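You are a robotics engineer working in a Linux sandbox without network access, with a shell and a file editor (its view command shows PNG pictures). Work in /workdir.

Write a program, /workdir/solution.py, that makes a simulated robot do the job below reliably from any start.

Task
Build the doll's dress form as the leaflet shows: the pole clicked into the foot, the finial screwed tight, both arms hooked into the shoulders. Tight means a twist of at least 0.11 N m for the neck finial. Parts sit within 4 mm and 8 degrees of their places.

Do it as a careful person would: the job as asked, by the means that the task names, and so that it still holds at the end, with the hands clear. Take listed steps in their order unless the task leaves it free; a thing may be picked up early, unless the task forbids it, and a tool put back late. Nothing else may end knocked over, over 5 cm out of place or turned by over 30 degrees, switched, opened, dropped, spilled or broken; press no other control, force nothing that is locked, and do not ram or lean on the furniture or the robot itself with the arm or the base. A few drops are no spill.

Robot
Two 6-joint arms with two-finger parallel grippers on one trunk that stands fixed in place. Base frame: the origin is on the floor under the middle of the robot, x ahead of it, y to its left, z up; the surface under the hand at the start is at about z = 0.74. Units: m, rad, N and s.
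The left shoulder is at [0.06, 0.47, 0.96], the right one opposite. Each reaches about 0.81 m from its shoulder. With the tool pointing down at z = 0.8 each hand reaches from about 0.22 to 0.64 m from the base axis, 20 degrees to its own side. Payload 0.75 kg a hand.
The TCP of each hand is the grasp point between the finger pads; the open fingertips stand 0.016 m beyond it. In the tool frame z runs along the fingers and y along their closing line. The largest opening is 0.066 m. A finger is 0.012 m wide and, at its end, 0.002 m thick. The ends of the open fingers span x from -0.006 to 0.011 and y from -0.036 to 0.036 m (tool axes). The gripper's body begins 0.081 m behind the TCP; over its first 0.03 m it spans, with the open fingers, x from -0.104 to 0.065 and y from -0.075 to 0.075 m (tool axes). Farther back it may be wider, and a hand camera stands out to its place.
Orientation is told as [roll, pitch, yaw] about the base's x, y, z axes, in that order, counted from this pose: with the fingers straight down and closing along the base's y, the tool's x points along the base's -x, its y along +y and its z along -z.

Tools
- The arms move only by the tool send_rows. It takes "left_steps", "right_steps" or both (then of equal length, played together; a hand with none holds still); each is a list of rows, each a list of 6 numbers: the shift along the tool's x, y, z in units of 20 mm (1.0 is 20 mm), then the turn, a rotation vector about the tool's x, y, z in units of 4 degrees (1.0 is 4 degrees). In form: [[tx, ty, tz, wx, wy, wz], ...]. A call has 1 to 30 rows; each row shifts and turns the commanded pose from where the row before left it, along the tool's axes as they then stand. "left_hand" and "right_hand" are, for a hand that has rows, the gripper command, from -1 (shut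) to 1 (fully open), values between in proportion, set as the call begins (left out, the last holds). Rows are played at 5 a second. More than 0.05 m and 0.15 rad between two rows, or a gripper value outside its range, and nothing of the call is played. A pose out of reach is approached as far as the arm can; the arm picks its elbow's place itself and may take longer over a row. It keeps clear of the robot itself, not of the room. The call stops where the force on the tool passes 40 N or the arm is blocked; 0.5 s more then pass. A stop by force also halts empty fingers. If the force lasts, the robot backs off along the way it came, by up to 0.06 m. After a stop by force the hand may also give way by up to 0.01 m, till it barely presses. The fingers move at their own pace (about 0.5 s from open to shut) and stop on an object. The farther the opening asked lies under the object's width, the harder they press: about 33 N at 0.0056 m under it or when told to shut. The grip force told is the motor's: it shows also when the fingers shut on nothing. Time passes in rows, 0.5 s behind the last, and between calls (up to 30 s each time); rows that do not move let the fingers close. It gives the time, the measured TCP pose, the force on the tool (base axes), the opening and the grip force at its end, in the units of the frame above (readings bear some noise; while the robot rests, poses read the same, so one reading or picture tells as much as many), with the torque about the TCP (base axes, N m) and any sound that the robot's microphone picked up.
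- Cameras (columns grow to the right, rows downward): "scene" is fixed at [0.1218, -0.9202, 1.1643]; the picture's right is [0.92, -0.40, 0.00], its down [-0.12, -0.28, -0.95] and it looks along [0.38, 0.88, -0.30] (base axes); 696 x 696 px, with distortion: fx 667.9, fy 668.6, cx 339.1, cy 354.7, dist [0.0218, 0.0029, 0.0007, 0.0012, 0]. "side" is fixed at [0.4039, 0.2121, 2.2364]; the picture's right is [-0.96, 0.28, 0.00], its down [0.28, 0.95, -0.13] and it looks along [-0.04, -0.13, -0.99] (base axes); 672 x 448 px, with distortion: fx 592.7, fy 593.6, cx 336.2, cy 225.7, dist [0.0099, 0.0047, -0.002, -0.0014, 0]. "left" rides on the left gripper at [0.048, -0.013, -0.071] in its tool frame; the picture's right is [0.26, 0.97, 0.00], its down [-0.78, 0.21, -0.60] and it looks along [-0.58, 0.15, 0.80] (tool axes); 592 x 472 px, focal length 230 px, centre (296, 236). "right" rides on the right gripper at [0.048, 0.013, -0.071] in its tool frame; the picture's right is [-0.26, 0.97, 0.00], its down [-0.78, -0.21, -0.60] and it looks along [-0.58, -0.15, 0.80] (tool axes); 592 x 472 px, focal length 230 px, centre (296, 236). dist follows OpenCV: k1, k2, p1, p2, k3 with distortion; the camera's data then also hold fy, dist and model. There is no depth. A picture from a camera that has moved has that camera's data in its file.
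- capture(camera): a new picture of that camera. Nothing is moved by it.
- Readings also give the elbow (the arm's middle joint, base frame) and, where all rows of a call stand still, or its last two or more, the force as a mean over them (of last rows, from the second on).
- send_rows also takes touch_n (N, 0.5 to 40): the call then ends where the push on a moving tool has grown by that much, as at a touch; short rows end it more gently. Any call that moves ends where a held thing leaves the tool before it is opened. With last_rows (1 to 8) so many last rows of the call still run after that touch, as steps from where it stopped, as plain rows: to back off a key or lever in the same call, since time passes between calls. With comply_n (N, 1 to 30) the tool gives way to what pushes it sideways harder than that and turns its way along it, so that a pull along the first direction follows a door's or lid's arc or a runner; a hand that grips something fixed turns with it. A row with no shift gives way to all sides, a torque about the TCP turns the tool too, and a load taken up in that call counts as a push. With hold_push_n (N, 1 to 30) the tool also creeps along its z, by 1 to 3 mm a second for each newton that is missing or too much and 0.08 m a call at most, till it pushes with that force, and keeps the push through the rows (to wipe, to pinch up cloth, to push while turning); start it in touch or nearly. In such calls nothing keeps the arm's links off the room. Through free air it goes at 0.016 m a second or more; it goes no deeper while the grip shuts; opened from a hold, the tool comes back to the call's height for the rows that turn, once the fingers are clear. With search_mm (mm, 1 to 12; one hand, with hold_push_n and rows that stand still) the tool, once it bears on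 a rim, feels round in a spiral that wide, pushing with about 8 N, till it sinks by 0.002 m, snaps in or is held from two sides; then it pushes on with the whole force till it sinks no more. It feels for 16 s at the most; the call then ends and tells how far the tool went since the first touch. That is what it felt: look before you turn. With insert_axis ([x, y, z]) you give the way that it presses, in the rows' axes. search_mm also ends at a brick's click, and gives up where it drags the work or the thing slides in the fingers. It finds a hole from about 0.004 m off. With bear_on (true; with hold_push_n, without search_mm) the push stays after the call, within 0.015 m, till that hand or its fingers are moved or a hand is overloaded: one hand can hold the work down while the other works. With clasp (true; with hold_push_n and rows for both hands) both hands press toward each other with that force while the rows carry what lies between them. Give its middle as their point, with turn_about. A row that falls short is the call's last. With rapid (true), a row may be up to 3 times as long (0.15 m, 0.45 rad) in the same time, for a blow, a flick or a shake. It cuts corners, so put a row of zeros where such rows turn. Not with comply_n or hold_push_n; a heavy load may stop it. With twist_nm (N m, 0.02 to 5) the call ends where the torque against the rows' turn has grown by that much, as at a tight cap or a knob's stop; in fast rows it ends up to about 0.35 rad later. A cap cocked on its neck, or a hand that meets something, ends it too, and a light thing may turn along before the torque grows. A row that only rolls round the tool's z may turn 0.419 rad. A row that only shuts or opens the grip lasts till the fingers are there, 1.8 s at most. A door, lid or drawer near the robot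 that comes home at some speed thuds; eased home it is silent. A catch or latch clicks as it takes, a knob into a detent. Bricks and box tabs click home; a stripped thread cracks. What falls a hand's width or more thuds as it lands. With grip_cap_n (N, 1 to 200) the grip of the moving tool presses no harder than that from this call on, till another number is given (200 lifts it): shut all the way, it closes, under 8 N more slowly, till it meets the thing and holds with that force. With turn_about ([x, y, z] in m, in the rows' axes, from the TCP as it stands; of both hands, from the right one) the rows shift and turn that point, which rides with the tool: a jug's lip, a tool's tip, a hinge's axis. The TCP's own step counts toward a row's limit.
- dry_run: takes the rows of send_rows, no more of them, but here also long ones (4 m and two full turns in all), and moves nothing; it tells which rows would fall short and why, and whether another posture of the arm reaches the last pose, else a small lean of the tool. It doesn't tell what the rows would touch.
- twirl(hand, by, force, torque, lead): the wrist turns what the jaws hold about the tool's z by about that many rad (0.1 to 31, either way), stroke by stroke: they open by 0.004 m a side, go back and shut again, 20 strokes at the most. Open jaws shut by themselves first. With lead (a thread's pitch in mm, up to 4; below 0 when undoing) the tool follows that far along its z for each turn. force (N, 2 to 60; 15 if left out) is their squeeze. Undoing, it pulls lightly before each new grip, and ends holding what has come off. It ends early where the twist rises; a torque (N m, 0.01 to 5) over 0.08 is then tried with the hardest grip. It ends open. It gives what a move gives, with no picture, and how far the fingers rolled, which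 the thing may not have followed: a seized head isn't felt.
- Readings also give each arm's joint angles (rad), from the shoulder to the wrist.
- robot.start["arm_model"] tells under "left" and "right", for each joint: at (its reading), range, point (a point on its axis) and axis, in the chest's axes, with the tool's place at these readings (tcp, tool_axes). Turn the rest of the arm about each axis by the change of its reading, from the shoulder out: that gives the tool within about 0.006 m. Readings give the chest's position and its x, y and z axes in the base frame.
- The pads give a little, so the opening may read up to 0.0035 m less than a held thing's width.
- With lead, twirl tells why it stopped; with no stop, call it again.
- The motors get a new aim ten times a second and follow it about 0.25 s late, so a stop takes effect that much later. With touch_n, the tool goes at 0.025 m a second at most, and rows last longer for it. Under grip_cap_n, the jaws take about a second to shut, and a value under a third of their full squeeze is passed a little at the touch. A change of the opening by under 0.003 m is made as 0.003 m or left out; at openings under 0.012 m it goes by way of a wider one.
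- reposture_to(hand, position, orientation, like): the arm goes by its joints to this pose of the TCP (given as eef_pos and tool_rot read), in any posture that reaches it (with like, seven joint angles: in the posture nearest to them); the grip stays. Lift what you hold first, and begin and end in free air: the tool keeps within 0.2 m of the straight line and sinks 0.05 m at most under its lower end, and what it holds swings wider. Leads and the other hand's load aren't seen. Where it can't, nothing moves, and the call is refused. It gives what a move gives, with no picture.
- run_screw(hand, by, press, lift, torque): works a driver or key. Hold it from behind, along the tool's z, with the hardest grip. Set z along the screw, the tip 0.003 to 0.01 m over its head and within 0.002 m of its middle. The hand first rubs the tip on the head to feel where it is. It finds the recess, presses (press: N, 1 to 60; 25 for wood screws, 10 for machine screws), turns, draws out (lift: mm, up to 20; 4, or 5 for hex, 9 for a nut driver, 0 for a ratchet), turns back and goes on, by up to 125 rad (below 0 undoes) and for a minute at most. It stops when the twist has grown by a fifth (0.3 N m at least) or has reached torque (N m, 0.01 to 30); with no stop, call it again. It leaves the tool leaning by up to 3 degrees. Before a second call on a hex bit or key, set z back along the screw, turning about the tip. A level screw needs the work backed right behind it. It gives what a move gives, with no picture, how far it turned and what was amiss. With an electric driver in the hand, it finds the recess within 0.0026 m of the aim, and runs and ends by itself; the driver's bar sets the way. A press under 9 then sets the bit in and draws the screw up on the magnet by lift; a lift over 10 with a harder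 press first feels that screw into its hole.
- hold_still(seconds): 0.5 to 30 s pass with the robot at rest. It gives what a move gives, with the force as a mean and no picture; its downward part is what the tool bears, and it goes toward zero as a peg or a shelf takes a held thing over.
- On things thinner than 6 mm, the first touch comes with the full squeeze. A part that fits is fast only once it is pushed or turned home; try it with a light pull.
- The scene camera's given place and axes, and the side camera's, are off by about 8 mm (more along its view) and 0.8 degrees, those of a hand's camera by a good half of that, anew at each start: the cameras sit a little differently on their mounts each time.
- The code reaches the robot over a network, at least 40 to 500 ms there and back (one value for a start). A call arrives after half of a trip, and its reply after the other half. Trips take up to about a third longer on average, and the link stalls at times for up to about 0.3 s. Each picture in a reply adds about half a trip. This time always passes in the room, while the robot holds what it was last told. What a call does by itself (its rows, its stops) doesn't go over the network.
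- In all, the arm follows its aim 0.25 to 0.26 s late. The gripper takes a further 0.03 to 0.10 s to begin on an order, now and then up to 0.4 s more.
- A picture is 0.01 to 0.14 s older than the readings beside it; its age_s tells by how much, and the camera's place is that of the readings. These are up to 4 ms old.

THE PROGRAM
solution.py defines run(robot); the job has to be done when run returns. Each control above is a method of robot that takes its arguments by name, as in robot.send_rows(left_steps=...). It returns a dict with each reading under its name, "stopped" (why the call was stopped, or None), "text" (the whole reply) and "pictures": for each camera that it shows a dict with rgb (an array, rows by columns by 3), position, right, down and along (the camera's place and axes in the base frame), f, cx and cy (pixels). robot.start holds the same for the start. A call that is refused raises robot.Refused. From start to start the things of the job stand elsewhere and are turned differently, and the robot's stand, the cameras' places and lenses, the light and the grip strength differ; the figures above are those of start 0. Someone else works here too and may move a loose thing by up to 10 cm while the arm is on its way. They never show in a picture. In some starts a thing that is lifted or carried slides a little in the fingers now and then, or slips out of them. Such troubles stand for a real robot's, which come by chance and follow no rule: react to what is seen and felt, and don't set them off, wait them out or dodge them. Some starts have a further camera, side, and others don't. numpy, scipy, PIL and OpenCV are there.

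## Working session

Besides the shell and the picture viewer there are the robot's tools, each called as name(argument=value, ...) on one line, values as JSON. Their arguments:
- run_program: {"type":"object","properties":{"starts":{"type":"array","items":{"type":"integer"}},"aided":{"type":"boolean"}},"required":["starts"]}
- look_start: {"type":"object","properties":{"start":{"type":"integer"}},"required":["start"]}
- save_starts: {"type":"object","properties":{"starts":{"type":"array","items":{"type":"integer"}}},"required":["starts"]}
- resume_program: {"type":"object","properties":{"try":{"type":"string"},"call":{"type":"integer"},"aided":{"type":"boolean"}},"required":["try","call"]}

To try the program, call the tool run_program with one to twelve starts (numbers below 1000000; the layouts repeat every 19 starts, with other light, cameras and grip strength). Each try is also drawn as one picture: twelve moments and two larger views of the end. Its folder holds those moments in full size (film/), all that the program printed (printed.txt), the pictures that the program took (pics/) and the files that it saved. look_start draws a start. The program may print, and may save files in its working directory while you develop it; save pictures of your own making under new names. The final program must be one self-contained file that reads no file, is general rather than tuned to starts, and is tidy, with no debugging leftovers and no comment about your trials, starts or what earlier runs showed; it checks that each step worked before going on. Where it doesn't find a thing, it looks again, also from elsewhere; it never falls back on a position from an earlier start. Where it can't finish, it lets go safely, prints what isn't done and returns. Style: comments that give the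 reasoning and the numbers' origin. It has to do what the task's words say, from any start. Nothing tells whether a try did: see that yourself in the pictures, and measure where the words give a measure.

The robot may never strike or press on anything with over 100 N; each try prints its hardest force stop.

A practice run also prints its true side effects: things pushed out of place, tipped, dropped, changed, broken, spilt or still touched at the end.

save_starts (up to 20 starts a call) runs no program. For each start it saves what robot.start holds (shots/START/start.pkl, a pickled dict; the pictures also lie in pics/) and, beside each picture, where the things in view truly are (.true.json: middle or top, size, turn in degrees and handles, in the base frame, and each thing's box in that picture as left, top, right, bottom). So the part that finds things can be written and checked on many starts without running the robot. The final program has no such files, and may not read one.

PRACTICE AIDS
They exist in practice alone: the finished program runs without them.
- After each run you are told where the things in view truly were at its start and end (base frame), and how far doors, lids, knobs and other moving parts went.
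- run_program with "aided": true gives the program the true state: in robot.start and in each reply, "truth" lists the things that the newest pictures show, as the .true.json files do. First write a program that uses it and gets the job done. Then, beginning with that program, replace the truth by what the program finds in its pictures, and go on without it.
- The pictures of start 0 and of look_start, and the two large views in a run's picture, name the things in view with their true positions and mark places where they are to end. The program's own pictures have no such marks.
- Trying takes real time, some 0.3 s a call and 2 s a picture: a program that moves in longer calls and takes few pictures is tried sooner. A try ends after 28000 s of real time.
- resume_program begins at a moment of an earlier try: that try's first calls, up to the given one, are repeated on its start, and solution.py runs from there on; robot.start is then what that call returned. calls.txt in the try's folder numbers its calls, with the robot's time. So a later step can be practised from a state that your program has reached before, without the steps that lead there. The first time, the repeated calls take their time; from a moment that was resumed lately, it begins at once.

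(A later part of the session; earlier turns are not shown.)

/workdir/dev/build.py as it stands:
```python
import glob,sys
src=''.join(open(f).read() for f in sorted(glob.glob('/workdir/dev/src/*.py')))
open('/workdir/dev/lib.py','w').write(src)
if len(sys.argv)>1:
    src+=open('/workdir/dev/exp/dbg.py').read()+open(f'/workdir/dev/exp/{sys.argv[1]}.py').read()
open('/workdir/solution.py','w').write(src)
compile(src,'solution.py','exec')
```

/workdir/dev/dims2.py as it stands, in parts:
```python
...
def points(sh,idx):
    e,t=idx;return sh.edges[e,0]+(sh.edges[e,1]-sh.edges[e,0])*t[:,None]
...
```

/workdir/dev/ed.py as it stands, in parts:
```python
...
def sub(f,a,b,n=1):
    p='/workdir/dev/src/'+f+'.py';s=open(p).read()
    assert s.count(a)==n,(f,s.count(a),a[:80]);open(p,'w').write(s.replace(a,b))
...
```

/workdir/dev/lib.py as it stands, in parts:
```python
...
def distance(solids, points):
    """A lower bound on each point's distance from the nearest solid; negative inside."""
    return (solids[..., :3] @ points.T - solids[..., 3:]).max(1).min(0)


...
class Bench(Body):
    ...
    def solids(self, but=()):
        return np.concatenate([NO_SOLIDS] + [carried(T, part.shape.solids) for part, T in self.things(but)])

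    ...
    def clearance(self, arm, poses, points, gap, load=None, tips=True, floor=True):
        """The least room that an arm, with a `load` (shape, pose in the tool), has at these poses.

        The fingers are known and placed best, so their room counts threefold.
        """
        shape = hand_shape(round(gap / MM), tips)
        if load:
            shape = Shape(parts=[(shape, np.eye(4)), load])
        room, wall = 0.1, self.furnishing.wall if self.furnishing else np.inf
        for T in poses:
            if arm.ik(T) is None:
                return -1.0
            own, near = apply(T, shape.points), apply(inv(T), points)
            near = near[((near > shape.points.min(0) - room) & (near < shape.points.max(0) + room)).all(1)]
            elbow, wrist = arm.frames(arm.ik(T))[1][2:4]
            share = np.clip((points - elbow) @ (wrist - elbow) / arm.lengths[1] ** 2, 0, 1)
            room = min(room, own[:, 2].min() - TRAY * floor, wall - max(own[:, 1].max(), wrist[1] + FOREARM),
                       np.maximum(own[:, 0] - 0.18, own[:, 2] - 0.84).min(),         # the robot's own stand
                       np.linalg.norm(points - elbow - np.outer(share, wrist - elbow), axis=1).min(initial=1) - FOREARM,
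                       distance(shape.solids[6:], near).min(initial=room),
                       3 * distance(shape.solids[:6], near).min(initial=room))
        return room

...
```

```bash
cd /workdir/dev; cat fake.py t12.py exp/dbg.py exp/full.py ed.py
```

```text
# ideal robot, perfect vision: checks control flow and planning.  fake.py starts...
import sys,json,os
exec(open('/workdir/dev/lib.py').read());exec(open('/workdir/dev/exp/dbg.py').read())
VERB=os.environ.get('V')
def layout(s):
    T={}
    for c in ['scene','side','left','right']:
        try: d=json.load(open(f'/workdir/shots/{s}/pics/000_{c}.true.json'))
        except: continue
        for t in d['things']: T[(t['name'],tuple(t['centre']))]=t
    return [T[k] for k in sorted(T)]
class Fake:
    class Refused(Exception): pass
    def __init__(s,k):
        s.start=pickle.load(open(f'/workdir/shots/{k}/start.pkl','rb'));s.start['truth']=layout(k)
        s.A={h:Arm(h,s.start) for h in('left','right')};s.t=0;s.strokes=0;s.b=None;s.tq=0.03
    def reply(s,stopped=None,heard=''):
        r=dict(stopped=stopped,heard=heard,time_s=s.t,text='')
        for h,a in s.A.items():
            r[h+'_joint angles']=np.insert(a.q,2,0);r[h+'_eef_pos']=a.fk(a.q)[:3,3];r[h+'_finger_gap']=a.gap;r[h+'_force']=[0,0,0];r[h+'_torque']=[0,0,s.tq]
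        return r
    def send_rows(s,**k):
        stop=None;heard=''
        for h,a in s.A.items():
            rows=k.get(h+'_steps')
            if rows is None: continue
            assert 1<=len(rows)<=30
            for r in np.array(rows):
                assert norm(r[:3])*.02<=.05 and norm(r[3:])*4*DEG<=(.15 if r[:5].any() else .419),r
                T=a.command;a.command=moved(T,T[:3,:3]@r[:3]*.02,T[:3,:3]@r[3:]*4*DEG)
                q=a.ik(a.command)
                if q is None or ((q<a.limits[:,0])|(q>a.limits[:,1])).any(): say('FAKE out of reach',h,q)
                elif np.abs(q-a.q).max()>.5: say('FAKE jump',h,q-a.q);a.q=q
                else: a.q=q
            s.t+=len(rows)*.2+.8
            g=k.get(h+'_hand')
            if g is not None:
                a.gap=(g+1)/2*OPEN
                if g==-1:
                    P=apply(a.tool,PAD*Z);p,T=min(s.b.things(),key=lambda x:distance(x[0].shape.solids,apply(inv(x[1]),P[None]))[0])
                    a.gap=p.width-2*MM if not(P[2]>1 and s.b.finial in s.b.built) else .02
            if 'twist_nm' in k:
                s.strokes+=1
                if s.strokes>7: stop='the torque grew';s.tq=.25
            if s.b.pole in s.b.built and s.b.pole not in s.b.fast and a.gap<.012: heard='snap'
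        return s.reply(stop,heard)
    def reposture_to(s,hand,position,orientation,like): o=orientation;s.A[hand].command=pose(position,rot(o[2]*Z)@rot(o[1]*Y)@rot(o[0]*X)@DOWN);return s.reply()
    def hold_still(s,seconds): s.t+=seconds;return s.reply()
    def capture(s,camera): s.t+=.5;return dict(s.reply(),pictures={camera:s.start['pictures'][camera]})
class View:
    def __init__(s,picture,camera,owner,arms): s.camera=camera;s.tools={a:a.tool for a in arms}
def fit(shape,T,*a,**k):
    TAP.fits.append(dict(support=1.,step=np.zeros(6)));return T,1.
def squared(p,T,v): return T
Calibration.locate=lambda s,a,p:a.tool@a.mount
Calibration.count=lambda s,a:9
Arm.FRICTION=Arm.FRICTION*0.05;Arm.GEAR_FRICTION=Arm.SAG=Arm.SAG*0;Arm.STIFFNESS=Arm.STIFFNESS*30
def furnish(s,views):
    D=things();f=np.array(D['dress form foot'][0]['centre']);g=SPACE[:,:,0];x,y=g[...,0]-f[0],g[...,1]-f[1]
    paper=(x>.19)&(y<-.05)&(y>-.52);trays=(np.abs(x+.03)<.155)&(np.abs(np.abs(y)-.25)<.14)
    if 'leaflet' in D: c=D['leaflet'][0]['centre'];paper=(g[...,0]>c[0]-.09)&(np.abs(g[...,1]-c[1])<.21)
    s.area=(x>-.21)&(np.abs(y)<.58)&shrunk(~paper,4);s.floor=np.where(trays,TRAY,TABLE);pts=[g[trays&~shrunk(trays,1)]*(1,1,0)+RIM*Z]
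    for j in np.nonzero(paper.any(0))[0][::3]: pts.append(g[paper[:,j].argmax(),j]+np.outer(np.arange(0,.27,.012),Z+.36*X))
    s.points=np.concatenate(pts+[g[::4,0]*(1,0,0)+(0,f[1]-.6,TABLE+z) for z in(.02,.05,.08)]);s.wall=f[1]+.612
Furnishing.__init__=furnish
def spot(s,parts,views):
    if s.foot.pose is not None:
        for p in parts: p.pose=KEPT[p]
        return
    from_truth(s,parts)
    for p in s.doll_arms:
        if p in parts:
            c=np.array(things()['padded arm'][p is s.doll_arms[1]]['centre']);T=pose(R=rot(-np.pi/2*Z)@rot([0,0,0]))
            R=resting(p,p.ups[0]);R=pose(R=rot(-heading(R[:3,2])*Z))@R;p.pose=moved(R,[c[0],c[1]-.0125*np.sign(R[1,0]),TRAY])
    if s.pole in parts: s.pole.pose=moved(s.pole.pose,[0,0,0])
Watcher.spot=spot
def refit_form(s,v,sh=0,turn=0,turns=(0,),datum=None): s.foot.pose=moved(s.foot.pose,turn=turns[0]*Z)
Watcher.refit_form=refit_form
keep=lambda s,n:None
NT=[0]
def _ft(s):
    if sys.exc_info()[0]:
        print(' '.join(f.name+':'+str(f.lineno) for f in traceback.extract_tb(sys.exc_info()[2]) if f.name!='g'),TAP.tag);raise KeyError
spy(Job,'free_hands',None,_ft)
KEPT={}
spy(Job,'free_hands',lambda s,r:KEPT.update({p:p.pose for p in s.parts}))
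instrument()
LINES=[]
def say(*a): LINES.append('[%d %.0f] '%(TAP.n,TAP.t)+' '.join(map(str,a)))
for k in map(int,sys.argv[1:]):
    LINES.clear();R=Fake(k);b,_=begin(R,Job);R.b=b;t=time.time()
    for a in b.arms: a.droop*=0
    try: b.build()
    except KeyError: pass
    print('start',k,'calls',TAP.n,'sim %.0f'%TAP.t,'cpu %.0f'%(time.time()-t),'left',[p.name for _,p in b.steps_left()],'foot',(b.foot.pose[:2,3]*1e3).round())
    if VERB: print('\n'.join(l for l in LINES if any(w in l for w in VERB.split(','))))
    else: print(' '.join('%s%s/%s/%s>%s%s'%(w[3][0],w[5][1:],w[7],w[9],w[10],'' if w[12]=='0' else 'd'+w[12]) if w[2]=='plan' else 'PUT' if w[2]=='put' else 'FAKE' for w in map(str.split,LINES) if w[2] in('plan','put','FAKE')))
import sys
src=open('fake.py').read().replace("for k in map(int,sys.argv[1:]):","""
_cl=Bench.clearance;LOG=[]
def cl(s,arm,poses,*a,**k):
    r=_cl(s,arm,poses,*a,**k);LOG.append((arm.name,len(poses),r,poses));return r
Bench.clearance=cl
_tv=Bench.travel
def tv(s,arm,goal,*a,**k):
    LOG.clear()
    try: return _tv(s,arm,goal,*a,**k)
    except Stuck:
        print(arm.name,show(arm.tool),show(goal),arm.ik(arm.tool),arm.ik(goal),'other',show(s.other(arm).tool));print([(n,round(r*1e3)) for _,n,r,_ in LOG]);raise
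Bench.travel=tv
for k in map(int,sys.argv[1:]):""")
exec(src)


# ---- dev only
import pickle,os,sys,time,traceback,copy
np.set_printoptions(precision=1,suppress=True,linewidth=200)
class Tap:
    def __init__(s,robot): s.r=robot;s.start=robot.start;s.Refused=robot.Refused;s.n=0;s.calls=[];s.truth=robot.start.get('truth');s.t=0;s.tag='';s.pic=None;s.moves=[];s.shots=[];s.fits=[]
    def __getattr__(s,k):
        if k.startswith('_'): raise AttributeError(k)
        def f(**a):
            s.n+=1;r=getattr(s.r,k)(**a)
            if r.get('truth'): s.truth=r['truth']
            if k=='capture': s.pic=r['pictures'][a['camera']]
            s.t=r.get('time_s',s.t)
            if r.get('stopped'): say('STOPPED',r['stopped'])
            for l in r.get('text','').split('\n'):
                if not l.startswith(('left_','right_','chest','time_s','left joints','right joints','stop','the commanded')) and l.strip() and k not in('capture','dry_run'): say(l[:300])
            s.calls.append((k,a,{x:y if x!='pictures' else {c:{u:v for u,v in p.items() if u!='rgb'} for c,p in y.items()} for x,y in r.items() if x!='truth'}));return r
        return f
TAP=None
_follow,_look,_fit=Body.follow,Body.look,fit
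def follow(s,arm,path,**k):
    q0=arm.q.copy();d,f=arm.droop.copy(),0;ok=_follow(s,arm,path,**k)
    TAP.moves.append(dict(n=TAP.n,arm=arm.name,q0=q0,q=arm.q.copy(),goal=path[-1]-arm.bias,droop=d,friction=f,force=arm.force,k=k,rows=len(path),gap=arm.gap,tag=TAP.tag,e=offset(arm.fk(path[-1]),arm.tool)));return ok
def look(s,arm,*a,**k):
    n=len(s.calibration.sights);v=_look(s,arm,*a,**k);v.i=len(TAP.shots)
    TAP.shots.append(dict(TAP.pic,cam=arm.name,tag=TAP.tag,T=v.camera,grid=len(s.calibration.sights)>n,q={a.name:a.q.copy() for a in s.arms},tool={a.name:a.tool for a in s.arms},gap={a.name:a.gap for a in s.arms},mount=arm.mount,truth=TAP.truth,n=TAP.n));return v
def fit(shape,T,views,spread,pivot=np.zeros(3),held_by=None,solids=NO_SOLIDS,**k):
    out=_fit(shape,T,views,spread,pivot,held_by,solids,**k)
    if not QUIET and sys._getframe(2).f_code.co_name!='find': TAP.fits.append(dict(n=TAP.n,tag=TAP.tag,support=out[1],step=offset(T,out[0]),T=out[0],T0=T,spread=spread,pivot=pivot,held=held_by and held_by.name,shape=getattr(shape,'name','form'),views=[(getattr(v,'i',-1),edge_points(shape,v.tools[held_by]@out[0] if held_by else out[0],v,solids,pivot)[0].astype(np.float32)) for v in views]))
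    return out
QUIET=False
Body.follow,Body.look=follow,look
def scene(tag='',cam='scene'):
    TAP.capture(camera=cam);TAP.shots.append(dict(TAP.pic,cam=cam,tag=tag,truth=TAP.truth,n=TAP.n))
def save(s):
    pickle.dump(dict(moves=TAP.moves,shots=TAP.shots,fits=TAP.fits,start=TAP.start,calls=TAP.calls,x=s.calibration.x,arms={a.name:dict(bias=a.bias,mount=a.mount) for a in s.arms}),open('log.pkl','wb'))
class _P(pickle.Pickler):
    def persistent_id(s,o):
        if isinstance(o,type) and o.__name__ in('Arm','Part','Shape','Calibration','View','Furnishing'): return o.__name__
        if o is TAP: return 'TAP'
    def reducer_override(s,o):
        if type(o).__name__ in('Arm','Part','Shape','Calibration','View','Furnishing'):
            import copyreg
            return copyreg._reconstructor,(type(o),object,None),o.__dict__
        return NotImplemented
class _U(pickle.Unpickler):
    def persistent_load(s,k): return TAP if k=='TAP' else globals()[k]
def keep(s,name,**extra):
    d=dict(s.__dict__);d.pop('survey',0);d['look_on']=None;d['reply']={k:v for k,v in s.reply.items() if k not in('pictures','truth')}
    with open(f'ck_{name}.pkl','wb') as f: _P(f).dump((d,extra,{k:v for k,v in TAP.start.items() if k!='pictures'},TAP.n,TAP.truth))
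    say('CK',name)
def begin(robot,cls,path=None):
    global TAP
    TAP=Tap(robot)
    if path is None: b=cls(TAP);extra={}
    else:
        import glob
        d,extra,TAP.start,TAP.n,TAP.truth=_U(open(glob.glob('/workdir/runs/%s*/ck_%s.pkl'%path if '_' not in path[0] else '/workdir/runs/%s/ck_%s.pkl'%path)[0],'rb')).load()
        b=cls.__new__(cls);b.__dict__.update(d)
        for p,new in zip(b.parts,kit()): new.pose,new.seat,new.rest=p.pose,getattr(p,'seat',None),getattr(p,'rest',None);p.__dict__.update(new.__dict__)
    b.__dict__.update(extra.pop('_set',{}))
    for p in b.parts: p.shape.name=p.name
    return b,extra
NAMES={'foot':'dress form foot','pole':'square pole','sleeve':'pole sleeve','hip':'hip block','lower disc':'waist disc','upper disc':'waist disc','waist':'waist block','chest':'chest block','shoulder':'shoulder block','neck':'neck block','finial':'neck finial','first arm':'padded arm','second arm':'padded arm'}
def things(truth=None):
    truth=truth or TAP.truth;d={}
    for x in (truth['things'] if isinstance(truth,dict) else truth): d.setdefault(x['name'],[]).append(x)
    return d
def tr(name): return ' '.join('%s y%.0f t%.0f'%(x['centre'],x['yaw'],x['tilt']) for x in things().get(NAMES[name],[]))
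def from_truth(b,only=None):
    D=things()
    for p in b.parts:
        if only and p not in only: continue
        x=D[NAMES[p.name]][-1 if p.name in('upper disc','second arm') else 0];c=np.array(x['centre'])
        if p.name=='pole': p.pose=pose(c-[.129,0,0],rot([0,np.pi/2,0]))
        elif 'arm' in p.name: p.pose=pose(c+[-.0575,-.0125,-.001],rot([0,88*DEG,0])@rot(np.pi/2*Z))
        else: p.pose=pose(c-[0,0,x['size'][2]/2],rot(x['yaw']*DEG*Z))
def err(arm,T): return np.round(offset(T,arm.tool)*1e3,1)
def show(T): return '%s r%s'%((T[:3,3]*1e3).round(1),(rotvec(T)/DEG).round(1))

def say(*a):
    t=' '.join(map(str,a));open('dbg.txt','a').write('[%d %.0f] %s\n'%(TAP.n,TAP.t,t))
def spy(cls,name,after=None,before=None):
    f=getattr(cls,name)
    @functools.wraps(f)
    def g(s,*a,**k):
        if before: before(s,*a,**k)
        r=f(s,*a,**k)
        if after: after(s,r,*a,**k)
        return r
    setattr(cls,name,g)
def rel(b,arm):
    p=arm.held;T=inv(b.place(p.seat))@arm.tool@p.pose
    return '%s r%s'%((apply(T,p.end)-p.end)*1e3,rotvec(T)/DEG)
def instrument():
    def tag(n):
        def f(s,p): TAP.tag=p.name;say('==',n,p.name)
        return f
    def done(n):
        def f(s,r,p):
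            s.doubted=None;keep(s,n+'_'+p.name.split()[0]);say('done',TAP.truth and tr(p.name),'| foot',TAP.truth and tr('foot'),show(s.foot.pose))
        return f
    for n in('stand_pole','click_pole','thread','cap','tighten','hook'): spy(Job,n,done(n),tag(n))
    spy(Job,'prepare',lambda s,r,p,w:say('plan',r.arm.name,'w %.2f'%r.worth,'tilt %.0f'%(np.arccos(-r.grasp[2,2])/DEG),'az %.0f %.0f'%(heading((p.pose@r.grasp)[:3,2])/DEG,heading((r.way.entry@r.grasp)[:3,2])/DEG),'drop %.0f'%((r.way.end-s.place(r.way.seat))[2,3]*1e3)))
    spy(Job,'put',None,lambda s,a,T:say('put',a.held.name,show(T)))
    spy(Job,'pick',lambda s,r,p,a:say('picked gap %.1f'%(a.arm.gap*1e3),'from %.0f'%(a.gap*1e3)))
    spy(Job,'compare',lambda s,r,a,*x:say('compare',rel(s,a),'sup',np.round([f['support']*100 for f in TAP.fits[-6:]]),'F',a.force))
    spy(Job,'trim',lambda s,r,a,*x,**k:a.held and say('trim',r,rel(s,a)))
    spy(Job,'leave',None,lambda s,a,*x:say('leave',rel(s,a),'F',a.force))
    spy(Job,'seated',lambda s,r,p,*x:say('seated',p.name,r,'%.2f'%TAP.fits[-1]['support'],TAP.fits[-1]['step']*1e3))
    spy(Job,'press',lambda s,r,a,f,p:say('press',f[2],a.force,s.sounds))
    spy(Job,'roll',lambda s,r,a,x,*y,**k:x>0 and say('roll %.1f'%x,r,'q6 %.2f'%s.left.q[5],'tq',s.reply['left_torque'][2],'gap',s.left.gap))
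    spy(Job,'turn_form',lambda s,r,*a:say('turned',show(s.foot.pose),TAP.truth and tr('shoulder'),TAP.truth and tr('foot')))
    spy(Job,'search',lambda s,r,p:say('search',p.name,show(p.pose),TAP.truth and tr(p.name)))
    spy(Job,'survey',lambda s,r:say('survey missing',[p.name for p in s.parts if p.pose is None],len(s.calibration.sights)))
    spy(Job,'free_hands',None,lambda s:say('free_hands',(str(sys.exc_info()[1]),' '.join(f.name+':'+str(f.lineno) for f in traceback.extract_tb(sys.exc_info()[2]) if f.name!='g')) if sys.exc_info()[0] else ''))
NT=[];MAXT=3
def dev(robot,path=None,fix=None):
    instrument();b,_=begin(robot,Job,path)
    def limit(s):
        if sys.exc_info()[0]:
            NT.append(0)
            if len(NT)>MAXT: scene('end');raise KeyError('enough')
    spy(Job,'free_hands',None,limit)
    try:
        if path: b.survey=lambda:b.__dict__.pop('survey')
        if fix: fix(b)
        b.build();b.free_hands()
    except BaseException as e: say(traceback.format_exc(-3));print(repr(e))
    print('left:',len(b.steps_left()),[p.name for _,p in b.steps_left()[:1]]);save(b)
def run(robot): dev(robot)
import sys
def sub(f,a,b,n=1):
    p='/workdir/dev/src/'+f+'.py';s=open(p).read()
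    assert s.count(a)==n,(f,s.count(a),a[:80]);open(p,'w').write(s.replace(a,b))
def block(f,start,end,new):
    "replace from the text `start` up to (not including) the text `end`"
    p='/workdir/dev/src/'+f+'.py';s=open(p).read()
    assert s.count(start)==1,(f,s.count(start),start);i=s.index(start);j=s.index(end,i+1) if end else len(s)
    open(p,'w').write(s[:i]+new+s[j:])
```

```bash
cd /workdir/dev; python3 - <<'E'
from ed import *
sub('h_room',"""                       distance(shape.solids[6:], near).min(initial=room),
                       3 * distance(shape.solids[:6], near).min(initial=room))""","""                       distance(shape.solids[6:], near).min(initial=1),
                       3 * distance(shape.solids[:6], near).min(initial=1))""")
sub('h_room',"""            near = near[((near > shape.points.min(0) - room) & (near < shape.points.max(0) + room)).all(1)]""","""            near = near[((near > shape.points.min(0) - abs(room)) & (near < shape.points.max(0) + abs(room))).all(1)]""")
E
python3 build.py full; timeout 500 python3 -u t12.py 0 8 2>&1 | cut -c1-1500
```

```text
start 0 calls 398 sim 839 cpu 38 left [] foot [340.  70.]
r.18/80/180>90 r.37/60/80>90 PUT l.14/55/110>-90 l.10/30/-90>-90d36 l.31/45/-90>-90 l.41/35/-115>-90 l.48/10/-90>-90 l.47/5/-90>-90 r.41/35/90>90 r.40/45/75>105 r.21/75/-153>90 r.22/75/-153>90
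start 8 calls 396 sim 841 cpu 11 left [] foot [340.  70.]
r.12/80/180>90 r.20/60/56>120 PUT l.29/55/-100>-90 l.10/35/-90>-90d36 l.37/50/-90>-90 l.10/0/0>0d12 l.47/10/-90>-90 l.46/5/-90>-90 r.29/35/-16>90 r.38/30/75>75 r.22/75/-153>90 r.22/80/-141>90
```

```bash
cd /workdir/dev; (timeout 570 python3 -u t12.py 1 2 3 4 5 6 7 9 10 2>&1 | cut -c1-700 > /tmp/f1.txt &  timeout 570 python3 -u t12.py 11 12 13 14 15 16 17 18 2>&1 | cut -c1-700 > /tmp/f2.txt; wait); cat /tmp/f1.txt /tmp/f2.txt
```

```text
start 1 calls 384 sim 825 cpu 10 left [] foot [340.  50.]
r.29/70/180>-0 r.23/55/75>90 l.09/55/-90>-90 l.12/35/-142>-90d36 l.40/50/-90>-90 l.12/0/0>0d12 l.47/20/-90>-90 l.40/5/28>-90 r.38/35/-33>15 r.46/40/-15>15 r.20/80/-141>90 r.23/80/-141>90
start 2 calls 398 sim 854 cpu 9 left [] foot [340.  50.]
r.22/75/180>-0 r.26/60/42>120 l.21/55/-90>-90 PUT l.17/35/-104>-90d36 l.32/50/-90>-90 l.38/35/-121>-90 l.35/25/-90>-90 l.41/10/-90>-90 r.32/30/41>60 r.40/35/-15>15 r.19/85/-116>90 r.23/80/-141>90
start 3 calls 399 sim 857 cpu 13 left [] foot [340.  50.]
r.29/70/180>-0 r.37/60/75>90 PUT l.17/55/62>-90 l.11/35/-91>-90d36 l.40/50/-89>-90 l.09/35/-44>-90 l.48/15/-89>-90 l.46/5/-89>-90 r.44/40/73>105 r.46/40/-15>15 r.20/80/-141>90 r.23/80/-141>90
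start 4 calls 386 sim 829 cpu 8 left [] foot [340.  50.]
r.29/70/180>-0 r.11/55/65>75 l.09/55/-90>-90 l.14/35/-107>-90d36 l.40/50/-90>-90 l.42/35/-80>-90 l.47/20/-90>-90 l.47/5/-90>-90 r.43/30/90>90 r.46/40/-15>15 r.20/80/-141>90 r.23/80/-141>90
start 5 calls 396 sim 832 cpu 20 left [] foot [340.  50.]
r.29/70/180>-0 r.22/60/-13>-0 l.08/55/-90>-90 l.11/35/-145>-90d36 l.40/50/-90>-90 PUT l.16/0/0>0d12 l.47/20/-90>-90 l.47/5/-90>-90 r.43/35/61>105 r.46/40/-15>15 r.20/80/-141>90 r.23/80/-141>90
start 6 calls 408 sim 870 cpu 17 left [] foot [340.  50.]
r.29/70/180>-0 r.30/60/101>90 PUT l.21/55/-32>-90 PUT l.19/45/-141>-90d24 l.40/50/-90>-90 l.11/0/0>0d12 l.47/20/-90>-90 l.47/5/-90>-90 r.43/30/90>90 r.46/40/-15>15 r.21/80/-141>90 r.23/80/-141>90
start 7 calls 409 sim 868 cpu 58 left [] foot [340.  50.]
r.34/65/180>-0 r.26/60/73>90 PUT l.22/55/-86>-90 PUT l.11/30/-169>-90d36 l.29/45/-90>-90 l.16/0/0>0d12 l.47/15/-90>-90 l.46/10/-90>-90 r.20/20/10>60 r.45/40/-15>15 r.23/80/-141>90 r.24/80/-141>90
start 9 calls 382 sim 809 cpu 10 left [] foot [340.  50.]
r.22/75/180>-0 r.26/60/42>120 l.21/55/-90>-90 l.21/50/-115>-90d12 l.38/50/-90>-90 l.39/35/-115>-90 l.35/25/-90>-90 l.41/10/-90>-90 r.40/25/75>75 r.40/35/-15>15 r.19/85/-116>90 r.23/80/-141>90
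start 10 calls 411 sim 872 cpu 63 left [] foot [340.  70.]
r.17/80/180>90 r.31/60/107>90 PUT l.27/55/-27>-90 PUT l.10/35/98>-90d36 l.26/40/-90>-90d12 l.17/0/0>0d12 l.47/10/-90>-90 l.46/5/-90>-90 r.36/30/-5>60 r.42/35/90>90 r.22/75/-153>90 r.23/75/-153>90
start 11 calls 396 sim 846 cpu 12 left [] foot [340.  70.]
r.12/80/180>90 r.24/60/47>105 PUT l.15/55/-5>-90 l.09/35/-107>-90d36 l.37/50/-90>-90 l.08/0/0>0d12 l.47/10/-90>-90 l.46/5/-90>-90 r.35/35/-6>30 r.38/30/75>75 r.22/75/-153>90 r.22/80/-141>90
start 12 calls 395 sim 842 cpu 13 left [] foot [340.  50.]
r.29/70/180>-0 r.34/60/-63>30 PUT l.21/55/-32>-90 l.13/35/-138>-90d36 l.31/50/-90>-90 l.41/35/-90>-90 l.47/20/-90>-90 l.47/5/-90>-90 r.41/25/-18>45 r.46/40/-15>15 r.20/80/-141>90 r.23/80/-141>90
start 13 calls 383 sim 810 cpu 8 left [] foot [360.  70.]
r.02/85/180>90 r.33/60/45>90 l.31/55/-90>-90 l.25/50/-98>-90d12 l.40/50/-90>-90 l.40/35/-91>-90 l.24/25/-90>-90 l.28/5/-93>-90 r.32/30/43>45 r.30/30/30>60 r.18/80/-141>90 r.18/85/-116>90
start 14 calls 382 sim 815 cpu 7 left [] foot [340.  50.]
r.29/70/180>-0 r.38/60/-50>30 l.06/55/-88>-90 l.13/50/-122>-90d12 l.29/45/-88>-90 l.40/35/-135>-90 l.48/15/-88>-90 l.46/10/-88>-90 r.36/30/-30>60 r.46/40/-15>15 r.20/80/-141>90 r.23/80/-141>90
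start 15 calls 394 sim 838 cpu 7 left [] foot [360.  50.]
r.13/80/180>-0 r.29/60/60>90 l.34/55/-90>-90 PUT l.15/35/-145>-90d36 l.38/50/-90>-90 l.16/10/21>-90d12 l.18/35/-90>-90 l.26/15/-90>-90 r.33/30/60>60 r.34/25/30>60 r.18/90/-76>90 r.20/80/-141>90
start 16 calls 397 sim 847 cpu 13 left [] foot [340.  50.]
r.29/70/180>-0 r.27/55/67>90 l.09/55/-90>-90 PUT l.19/45/-141>-90d24 l.40/50/-90>-90 l.19/35/-36>-90 l.47/20/-90>-90 l.47/5/-90>-90 r.43/30/90>90 r.46/40/-15>15 r.20/80/-141>90 r.23/80/-141>90
start 17 calls 395 sim 834 cpu 37 left [] foot [340.  50.]
r.29/70/180>-0 r.38/60/-44>30 l.08/55/-90>-90 PUT l.13/35/-150>-90d36 l.31/50/-90>-90 l.41/35/-90>-90 l.47/20/-90>-90 l.47/5/-90>-90 r.44/40/-62>15 r.46/40/-15>15 r.20/80/-141>90 r.23/80/-141>90
start 18 calls 397 sim 836 cpu 35 left [] foot [340.  70.]
r.18/80/180>90 r.15/55/47>120 PUT l.14/55/110>-90 l.10/30/-90>-90d36 l.40/50/-90>-90 l.30/35/-129>-90 l.48/10/-90>-90 l.47/5/-90>-90 r.40/30/-20>60 r.40/45/75>105 r.21/75/-153>90 r.22/75/-153>90
```

run_program(starts=[1,8,4,15], aided=true)

```text
start 1: the program ran to its end; ended at 1197 s after 575 calls; force stops 0; side effects: none; picture: runs/029_start1/film.png
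truly, at the start (base frame, m): dress form foot middle [0.43, 0.01, 0.754], turned -90.0 degrees; pole sleeve middle [0.582, -0.277, 0.765], turned -15.0 degrees; hip block middle [0.3, 0.195, 0.768], turned -90.0 degrees; waist disc middle [0.341, 0.337, 0.749], turned 38.0 degrees; waist block middle [0.4, 0.195, 0.759], turned -90.0 degrees; waist disc middle [0.404, 0.433, 0.744], turned -176.0 degrees; chest block middle [0.5, 0.195, 0.763], turned -90.0 degrees; shoulder block middle [0.498, 0.309, 0.755], turned 28.0 degrees; neck block middle [0.493, -0.279, 0.757], turned 42.0 degrees; padded arm middle [0.365, -0.223, 0.753], turned -90.0 degrees; padded arm middle [0.365, -0.308, 0.753], turned -90.0 degrees; square pole middle [0.402, -0.14, 0.762], turned -90.0 degrees; neck finial middle [0.5, -0.2, 0.761], turned -90.0 degrees; form block tray middle [0.4, 0.26, 0.746], turned -90.0 degrees; form fittings tray middle [0.4, -0.24, 0.748], turned -90.0 degrees
truly, at the end (base frame, m): dress form foot middle [0.357, 0.056, 0.754], turned 1.0 degrees; pole sleeve middle [0.357, 0.056, 0.797], turned 87.0 degrees; hip block middle [0.357, 0.056, 0.844], turned 0.0 degrees; waist disc middle [0.357, 0.056, 0.872], turned 180.0 degrees; waist block middle [0.357, 0.056, 0.89], turned 1.0 degrees; waist disc middle [0.357, 0.056, 0.909], turned -178.0 degrees; chest block middle [0.357, 0.056, 0.931], turned 1.0 degrees; shoulder block middle [0.357, 0.056, 0.959], turned 0.0 degrees; neck block middle [0.357, 0.055, 0.981], turned -180.0 degrees; padded arm middle [0.366, -0.222, 0.753], turned -90.0 degrees; padded arm middle [0.312, 0.056, 0.914], turned -180.0 degrees; square pole middle [0.357, 0.056, 0.878], turned 0.0 degrees; neck finial middle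 [0.357, 0.056, 1.009], turned 99.0 degrees; form fittings tray middle [0.4, -0.24, 0.748], turned -90.0 degrees; form block tray middle [0.4, 0.26, 0.746], turned -90.0 degrees; bobbin case middle [0.35, -0.62, 0.747], turned -90.0 degrees
Trouble: the chest slipped out of the fingers.
Trouble: the form does not turn.
Trouble: the first arm is not in its place.
Trouble: the form does not turn.
KeyError('enough')
left: 1 ['second arm']

start 8: the program ran to its end; ended at 1380 s after 666 calls; force stops 0; side effects: none; picture: runs/029_start8/film.png
truly, at the start (base frame, m): dress form foot middle [0.43, 0.11, 0.754], turned -90.0 degrees; pole sleeve middle [0.515, -0.174, 0.77], turned -154.0 degrees; hip block middle [0.3, 0.295, 0.768], turned -90.0 degrees; waist disc middle [0.3, 0.43, 0.749], turned -90.0 degrees; waist block middle [0.4, 0.295, 0.759], turned -90.0 degrees; waist disc middle [0.346, 0.533, 0.744], turned -171.0 degrees; chest block middle [0.5, 0.295, 0.763], turned -90.0 degrees; shoulder block middle [0.5, 0.43, 0.755], turned -90.0 degrees; neck block middle [0.583, -0.254, 0.752], turned 164.0 degrees; padded arm middle [0.365, -0.123, 0.753], turned -90.0 degrees; padded arm middle [0.365, -0.208, 0.753], turned -90.0 degrees; square pole middle [0.402, -0.04, 0.762], turned -90.0 degrees; neck finial middle [0.5, -0.1, 0.761], turned -90.0 degrees; form block tray middle [0.4, 0.36, 0.746], turned -90.0 degrees; form fittings tray middle [0.4, -0.14, 0.748], turned -90.0 degrees; leaflet middle [0.725, -0.167, 0.873], turned -92.0 degrees
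truly, at the end (base frame, m): dress form foot middle [0.336, 0.095, 0.754], turned 5.0 degrees; pole sleeve middle [0.336, 0.095, 0.797], turned 2.0 degrees; hip block middle [0.336, 0.095, 0.845], turned 2.0 degrees; waist disc middle [0.336, 0.095, 0.872], turned 9.0 degrees; waist block middle [0.336, 0.095, 0.891], turned 8.0 degrees; waist disc middle [0.336, 0.095, 0.909], turned -168.0 degrees; chest block middle [0.336, 0.095, 0.931], turned 4.0 degrees; shoulder block middle [0.335, 0.095, 0.959], turned 7.0 degrees; neck block middle [0.336, 0.095, 0.981], turned 6.0 degrees; padded arm middle [0.291, 0.09, 0.914], turned -173.0 degrees; padded arm middle [0.38, 0.099, 0.914], turned 7.0 degrees; square pole middle [0.336, 0.095, 0.878], turned 96.0 degrees; neck finial middle [0.336, 0.095, 1.009], turned -38.0 degrees; form fittings tray middle [0.4, -0.14, 0.748], turned -90.0 degrees; form block tray middle [0.4, 0.36, 0.746], turned -90.0 degrees; leaflet middle [0.725, -0.167, 0.873], turned -92.0 degrees
Trouble: the form has moved.
Trouble: the sleeve does not go in.
Trouble: the first arm is not in its place.
Trouble: the second arm is not in its place.
KeyError('enough')
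left: 1 ['second arm']

start 4: the program ran to its end; ended at 1195 s after 617 calls; force stops 0; side effects: none; picture: runs/029_start4/film.png
truly, at the start (base frame, m): dress form foot middle [0.43, 0.01, 0.754], turned -90.0 degrees; pole sleeve middle [0.599, -0.242, 0.765], turned -10.0 degrees; hip block middle [0.3, 0.195, 0.768], turned -90.0 degrees; waist disc middle [0.316, 0.346, 0.749], turned 73.0 degrees; waist block middle [0.4, 0.195, 0.759], turned -90.0 degrees; waist disc middle [0.428, 0.346, 0.749], turned 100.0 degrees; chest block middle [0.5, 0.195, 0.763], turned -90.0 degrees; shoulder block middle [0.5, 0.33, 0.755], turned -90.0 degrees; neck block middle [0.5, -0.26, 0.757], turned -90.0 degrees; padded arm middle [0.365, -0.223, 0.753], turned -90.0 degrees; padded arm middle [0.365, -0.308, 0.753], turned -90.0 degrees; square pole middle [0.402, -0.14, 0.762], turned -90.0 degrees; neck finial middle [0.5, -0.2, 0.761], turned -90.0 degrees; form block tray middle [0.4, 0.26, 0.746], turned -90.0 degrees; form fittings tray middle [0.4, -0.24, 0.748], turned -90.0 degrees
truly, at the end (base frame, m): dress form foot middle [0.345, 0.057, 0.754], turned -8.0 degrees; pole sleeve middle [0.345, 0.057, 0.797], turned 79.0 degrees; hip block middle [0.345, 0.057, 0.845], turned -9.0 degrees; waist disc middle [0.345, 0.057, 0.909], turned 177.0 degrees; waist block middle [0.345, 0.057, 0.891], turned -2.0 degrees; waist disc middle [0.345, 0.057, 0.872], turned 171.0 degrees; chest block middle [0.345, 0.057, 0.932], turned -4.0 degrees; shoulder block middle [0.345, 0.057, 0.96], turned -4.0 degrees; neck block middle [0.345, 0.057, 0.982], turned -5.0 degrees; padded arm middle [0.3, 0.059, 0.914], turned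 176.0 degrees; padded arm middle [0.389, 0.05, 0.914], turned -4.0 degrees; square pole middle [0.345, 0.057, 0.878], turned -9.0 degrees; neck finial middle [0.345, 0.057, 1.01], turned -10.0 degrees; form block tray middle [0.4, 0.261, 0.746], turned -90.0 degrees; form fittings tray middle [0.4, -0.239, 0.748], turned -90.0 degrees; bobbin case middle [0.35, -0.62, 0.747], turned -90.0 degrees
Trouble: the first arm is not in its place.
Trouble: the form has moved.
Trouble: the second arm is not in its place.
left: 0 []

start 15: the program ran to its end; ended at 1230 s after 609 calls; force stops 0; side effects: none; picture: runs/029_start15/film.png
truly, at the start (base frame, m): dress form foot middle [0.53, 0.01, 0.754], turned -90.0 degrees; pole sleeve middle [0.635, -0.325, 0.77], turned -120.0 degrees; hip block middle [0.4, 0.195, 0.768], turned -90.0 degrees; waist disc middle [0.478, 0.338, 0.749], turned -34.0 degrees; waist block middle [0.5, 0.195, 0.759], turned -90.0 degrees; waist disc middle [0.539, 0.431, 0.744], turned -159.0 degrees; chest block middle [0.6, 0.195, 0.763], turned -90.0 degrees; shoulder block middle [0.6, 0.33, 0.755], turned -90.0 degrees; neck block middle [0.6, -0.26, 0.757], turned -90.0 degrees; padded arm middle [0.465, -0.222, 0.753], turned -90.0 degrees; padded arm middle [0.465, -0.307, 0.753], turned -90.0 degrees; square pole middle [0.502, -0.14, 0.762], turned -90.0 degrees; neck finial middle [0.6, -0.2, 0.761], turned -90.0 degrees; form block tray middle [0.5, 0.26, 0.746], turned -90.0 degrees; form fittings tray middle [0.5, -0.24, 0.748], turned -90.0 degrees
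truly, at the end (base frame, m): dress form foot middle [0.369, 0.056, 0.754], turned -4.0 degrees; pole sleeve middle [0.369, 0.057, 0.797], turned -3.0 degrees; hip block middle [0.369, 0.056, 0.845], turned -4.0 degrees; waist disc middle [0.369, 0.056, 0.872], turned -4.0 degrees; waist block middle [0.369, 0.056, 0.891], turned 3.0 degrees; waist disc middle [0.369, 0.056, 0.909], turned -178.0 degrees; chest block middle [0.369, 0.056, 0.932], turned 0.0 degrees; shoulder block middle [0.369, 0.056, 0.96], turned -1.0 degrees; neck block middle [0.369, 0.056, 0.982], turned -3.0 degrees; padded arm middle [0.324, 0.056, 0.914], turned 179.0 degrees; padded arm middle [0.467, -0.307, 0.753], turned -90.0 degrees; square pole middle [0.369, 0.056, 0.878], turned -4.0 degrees; neck finial middle [0.369, 0.056, 1.01], turned 76.0 degrees; form fittings tray middle [0.5, -0.24, 0.748], turned -90.0 degrees; form block tray middle [0.501, 0.26, 0.746], turned -90.0 degrees; bobbin case middle [0.45, -0.62, 0.747], turned -90.0 degrees
Trouble: the lower disc was missed.
Trouble: the first arm is not in its place.
Trouble: the form has moved.
Trouble: the form does not turn.
KeyError('enough')
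left: 1 ['second arm']
```

```bash
cd /workdir/runs; awk '/== tighten/{f=1} f' 029_start4/dbg.txt | cut -c1-230 | grep -v CK
```

```text
[335 613] == tighten finial
[346 644] roll 5.4 True q6 -2.69 tq -0.01 gap 0.0191
[353 658] roll 5.4 True q6 -2.68 tq 0.02 gap 0.0191
[358 670] roll 5.4 True q6 -2.69 tq -0.03 gap 0.0195
[365 685] roll 5.4 True q6 -2.69 tq -0.02 gap 0.0191
[372 700] roll 5.4 True q6 -2.68 tq 0.0 gap 0.0191
[379 714] roll 5.4 True q6 -2.69 tq 0.05 gap 0.0195
[386 732] roll 5.4 True q6 -2.69 tq 0.05 gap 0.0195
[393 745] STOPPED stopped in row 4 (left hand): the torque grew by the amount asked; the commanded pose is now the measured one
[394 746] roll 5.4 False q6 2.18 tq 0.0 gap 0.0191
[401 756] STOPPED stopped in row 3 (left hand): the torque grew by the amount asked; the commanded pose is now the measured one
[402 757] roll 1.2 False q6 2.64 tq 0.01 gap 0.0191
[403 758] roll 0.1 True q6 2.54 tq 0.28 gap 0.0195
[410 764] seated finial True 0.79 [ -0.3   1.5   2.3 -12.4 -13.5   2.1]
[410 764] done [0.347, 0.052, 1.01] y-97 t0 | foot [0.347, 0.052, 0.754] y-95 t0 [344.1  51.  738.3] r[ 0.   0.  89.8]
[410 764] == hook first arm
[417 782] roll 1.6 True q6 1.14 tq 0.05 gap 0.0191
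[422 792] turned [343.4  58.7 739.7] r[0.  0.  0.3] [0.345, 0.057, 0.96] y180 t0 [0.345, 0.058, 0.754] y176 t0
[422 792] plan right w 0.23 tilt 75 az -145 90 drop 0
[432 812] picked gap 19.1 from 41
[437 825] compare [-22.3  -2.3  21.2] r[1.  0.2 0. ] sup [82. 81. 80. 87. 85. 75.] F [ 3.2  2.9 -0.3]
[442 832] compare [-1.9 -1.7 21.4] r[ 0.   0.1 -1.2] sup [83. 82. 82. 68. 76. 57.] F [ 6.2  4.5 -3.5]
[444 835] trim True [-0.2 -0.  20.7] r[ 0.4 -0.  -0.4]
[447 837] compare [0.4 0.9 2.1] r[ 1.1 -0.4  0.6] sup [89. 89. 91. 81. 86. 58.] F [-4.5 -4.2 -0.1]
[448 839] leave [-0.4 -0.2 -0.2] r[0.1 0.2 0. ] F [ 5.9  4.2 -0.5]
[452 844] seated first arm False 0.56 [ -8.8  -1.4  -1.7 -29.4  82.  -17.3]
[452 844] free_hands ('the first arm is not in its place', 'build:1666 hook:1603 leave:1424')
[460 865] seated first arm False 0.40 [ 1.2 -3.7 -1.4 14.2 -8.1 -6.1]
[489 921] survey missing ['second arm'] 48
[489 921] search first arm [ 303.2 -319.8  752.9] r[60.5 71.8 62.9] [0.39, 0.054, 0.914] y0 t7 [0.365, -0.307, 0.753] y-90 t88
[489 921] == hook first arm
[489 921] turned [342.6  57.5 739.1] r[0.  0.  7.1] [0.345, 0.057, 0.96] y180 t0 [0.345, 0.058, 0.754] y176 t0
[489 921] plan right w 0.18 tilt 75 az -143 97 drop 0
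[502 951] picked gap 19.1 from 41
[507 967] compare [-24.4  -2.7  19.5] r[0.9 0.1 4.8] sup [80. 81. 80. 83. 84. 44.] F [-4.8 -8.1  0. ]
[512 973] free_hands ('the form has moved', 'build:1666 hook:1601 enter:1404 compare:1347 refit_form:1169')
[513 975] put first arm [ 303.9 -321.1  753.5] r[59.7 72.2 62.2]
[528 1016] seated first arm True 0.73 [ -3.3  -2.    0.  -13.   38.2   1.6]
[550 1056] survey missing [] 68
[550 1056] search second arm [ 302.9 -320.6  752.9] r[60.5 72.  63.5] [0.389, 0.059, 0.914] y0 t5 [0.365, -0.307, 0.753] y-90 t88
[550 1056] == hook second arm
[557 1081] roll 3.2 True q6 -0.52 tq 0.02 gap 0.0191
[562 1088] turned [343.1  58.6 739.6] r[ -0.   0. 176.] [0.345, 0.057, 0.96] y-4 t0 [0.345, 0.057, 0.754] y-8 t0
[562 1088] plan right w 0.21 tilt 75 az -144 86 drop 0
[575 1113] picked gap 19.1 from 41
[580 1127] compare [-22.3  -5.   20.8] r[ 1.4 -0.6 -2.6] sup [80. 79. 83. 67. 78. 75.] F [-0.8 -0.8 -0.2]
[585 1133] compare [ 0.4 -1.4 23.1] r[ 0.5  0.3 -0.5] sup [79. 81. 77. 78. 78. 66.] F [ 0.6  0.3 -2.6]
[589 1139] trim True [ 0.1  0.  19.4] r[-0.1  0.3  0.3]
[592 1141] compare [-0.6  0.6  2.9] r[0.4 0.2 1.1] sup [88. 89. 89. 74. 82. 56.] F [-0.4  0.5  0.4]
[593 1144] leave [-0.8 -0.6  1.7] r[-0.   0.1  0.1] F [-0.7 -2.7 -0.1]
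[597 1147] seated second arm False 0.51 [-8.4  1.2 -1.1  6.3 76.5 -8.2]
[597 1147] free_hands ('the second arm is not in its place', 'build:1666 hook:1603 leave:1424')
[605 1169] seated first arm True 0.61 [  6.2  -2.3  -1.6 -20.3 -66.7 -21.7]
[605 1169] seated second arm True 0.65 [ -0.4  -2.9  -1.3 -15.6  16.7   4.5]
[605 1169] free_hands 
[613 1185] seated first arm True 0.57 [  0.6  -0.6   1.3 -21.9 -66.1 -11.6]
[613 1185] seated second arm True 0.61 [  0.4  -1.7  -0.7  -8.9 -17.   -0.9]
[613 1185] free_hands 
```

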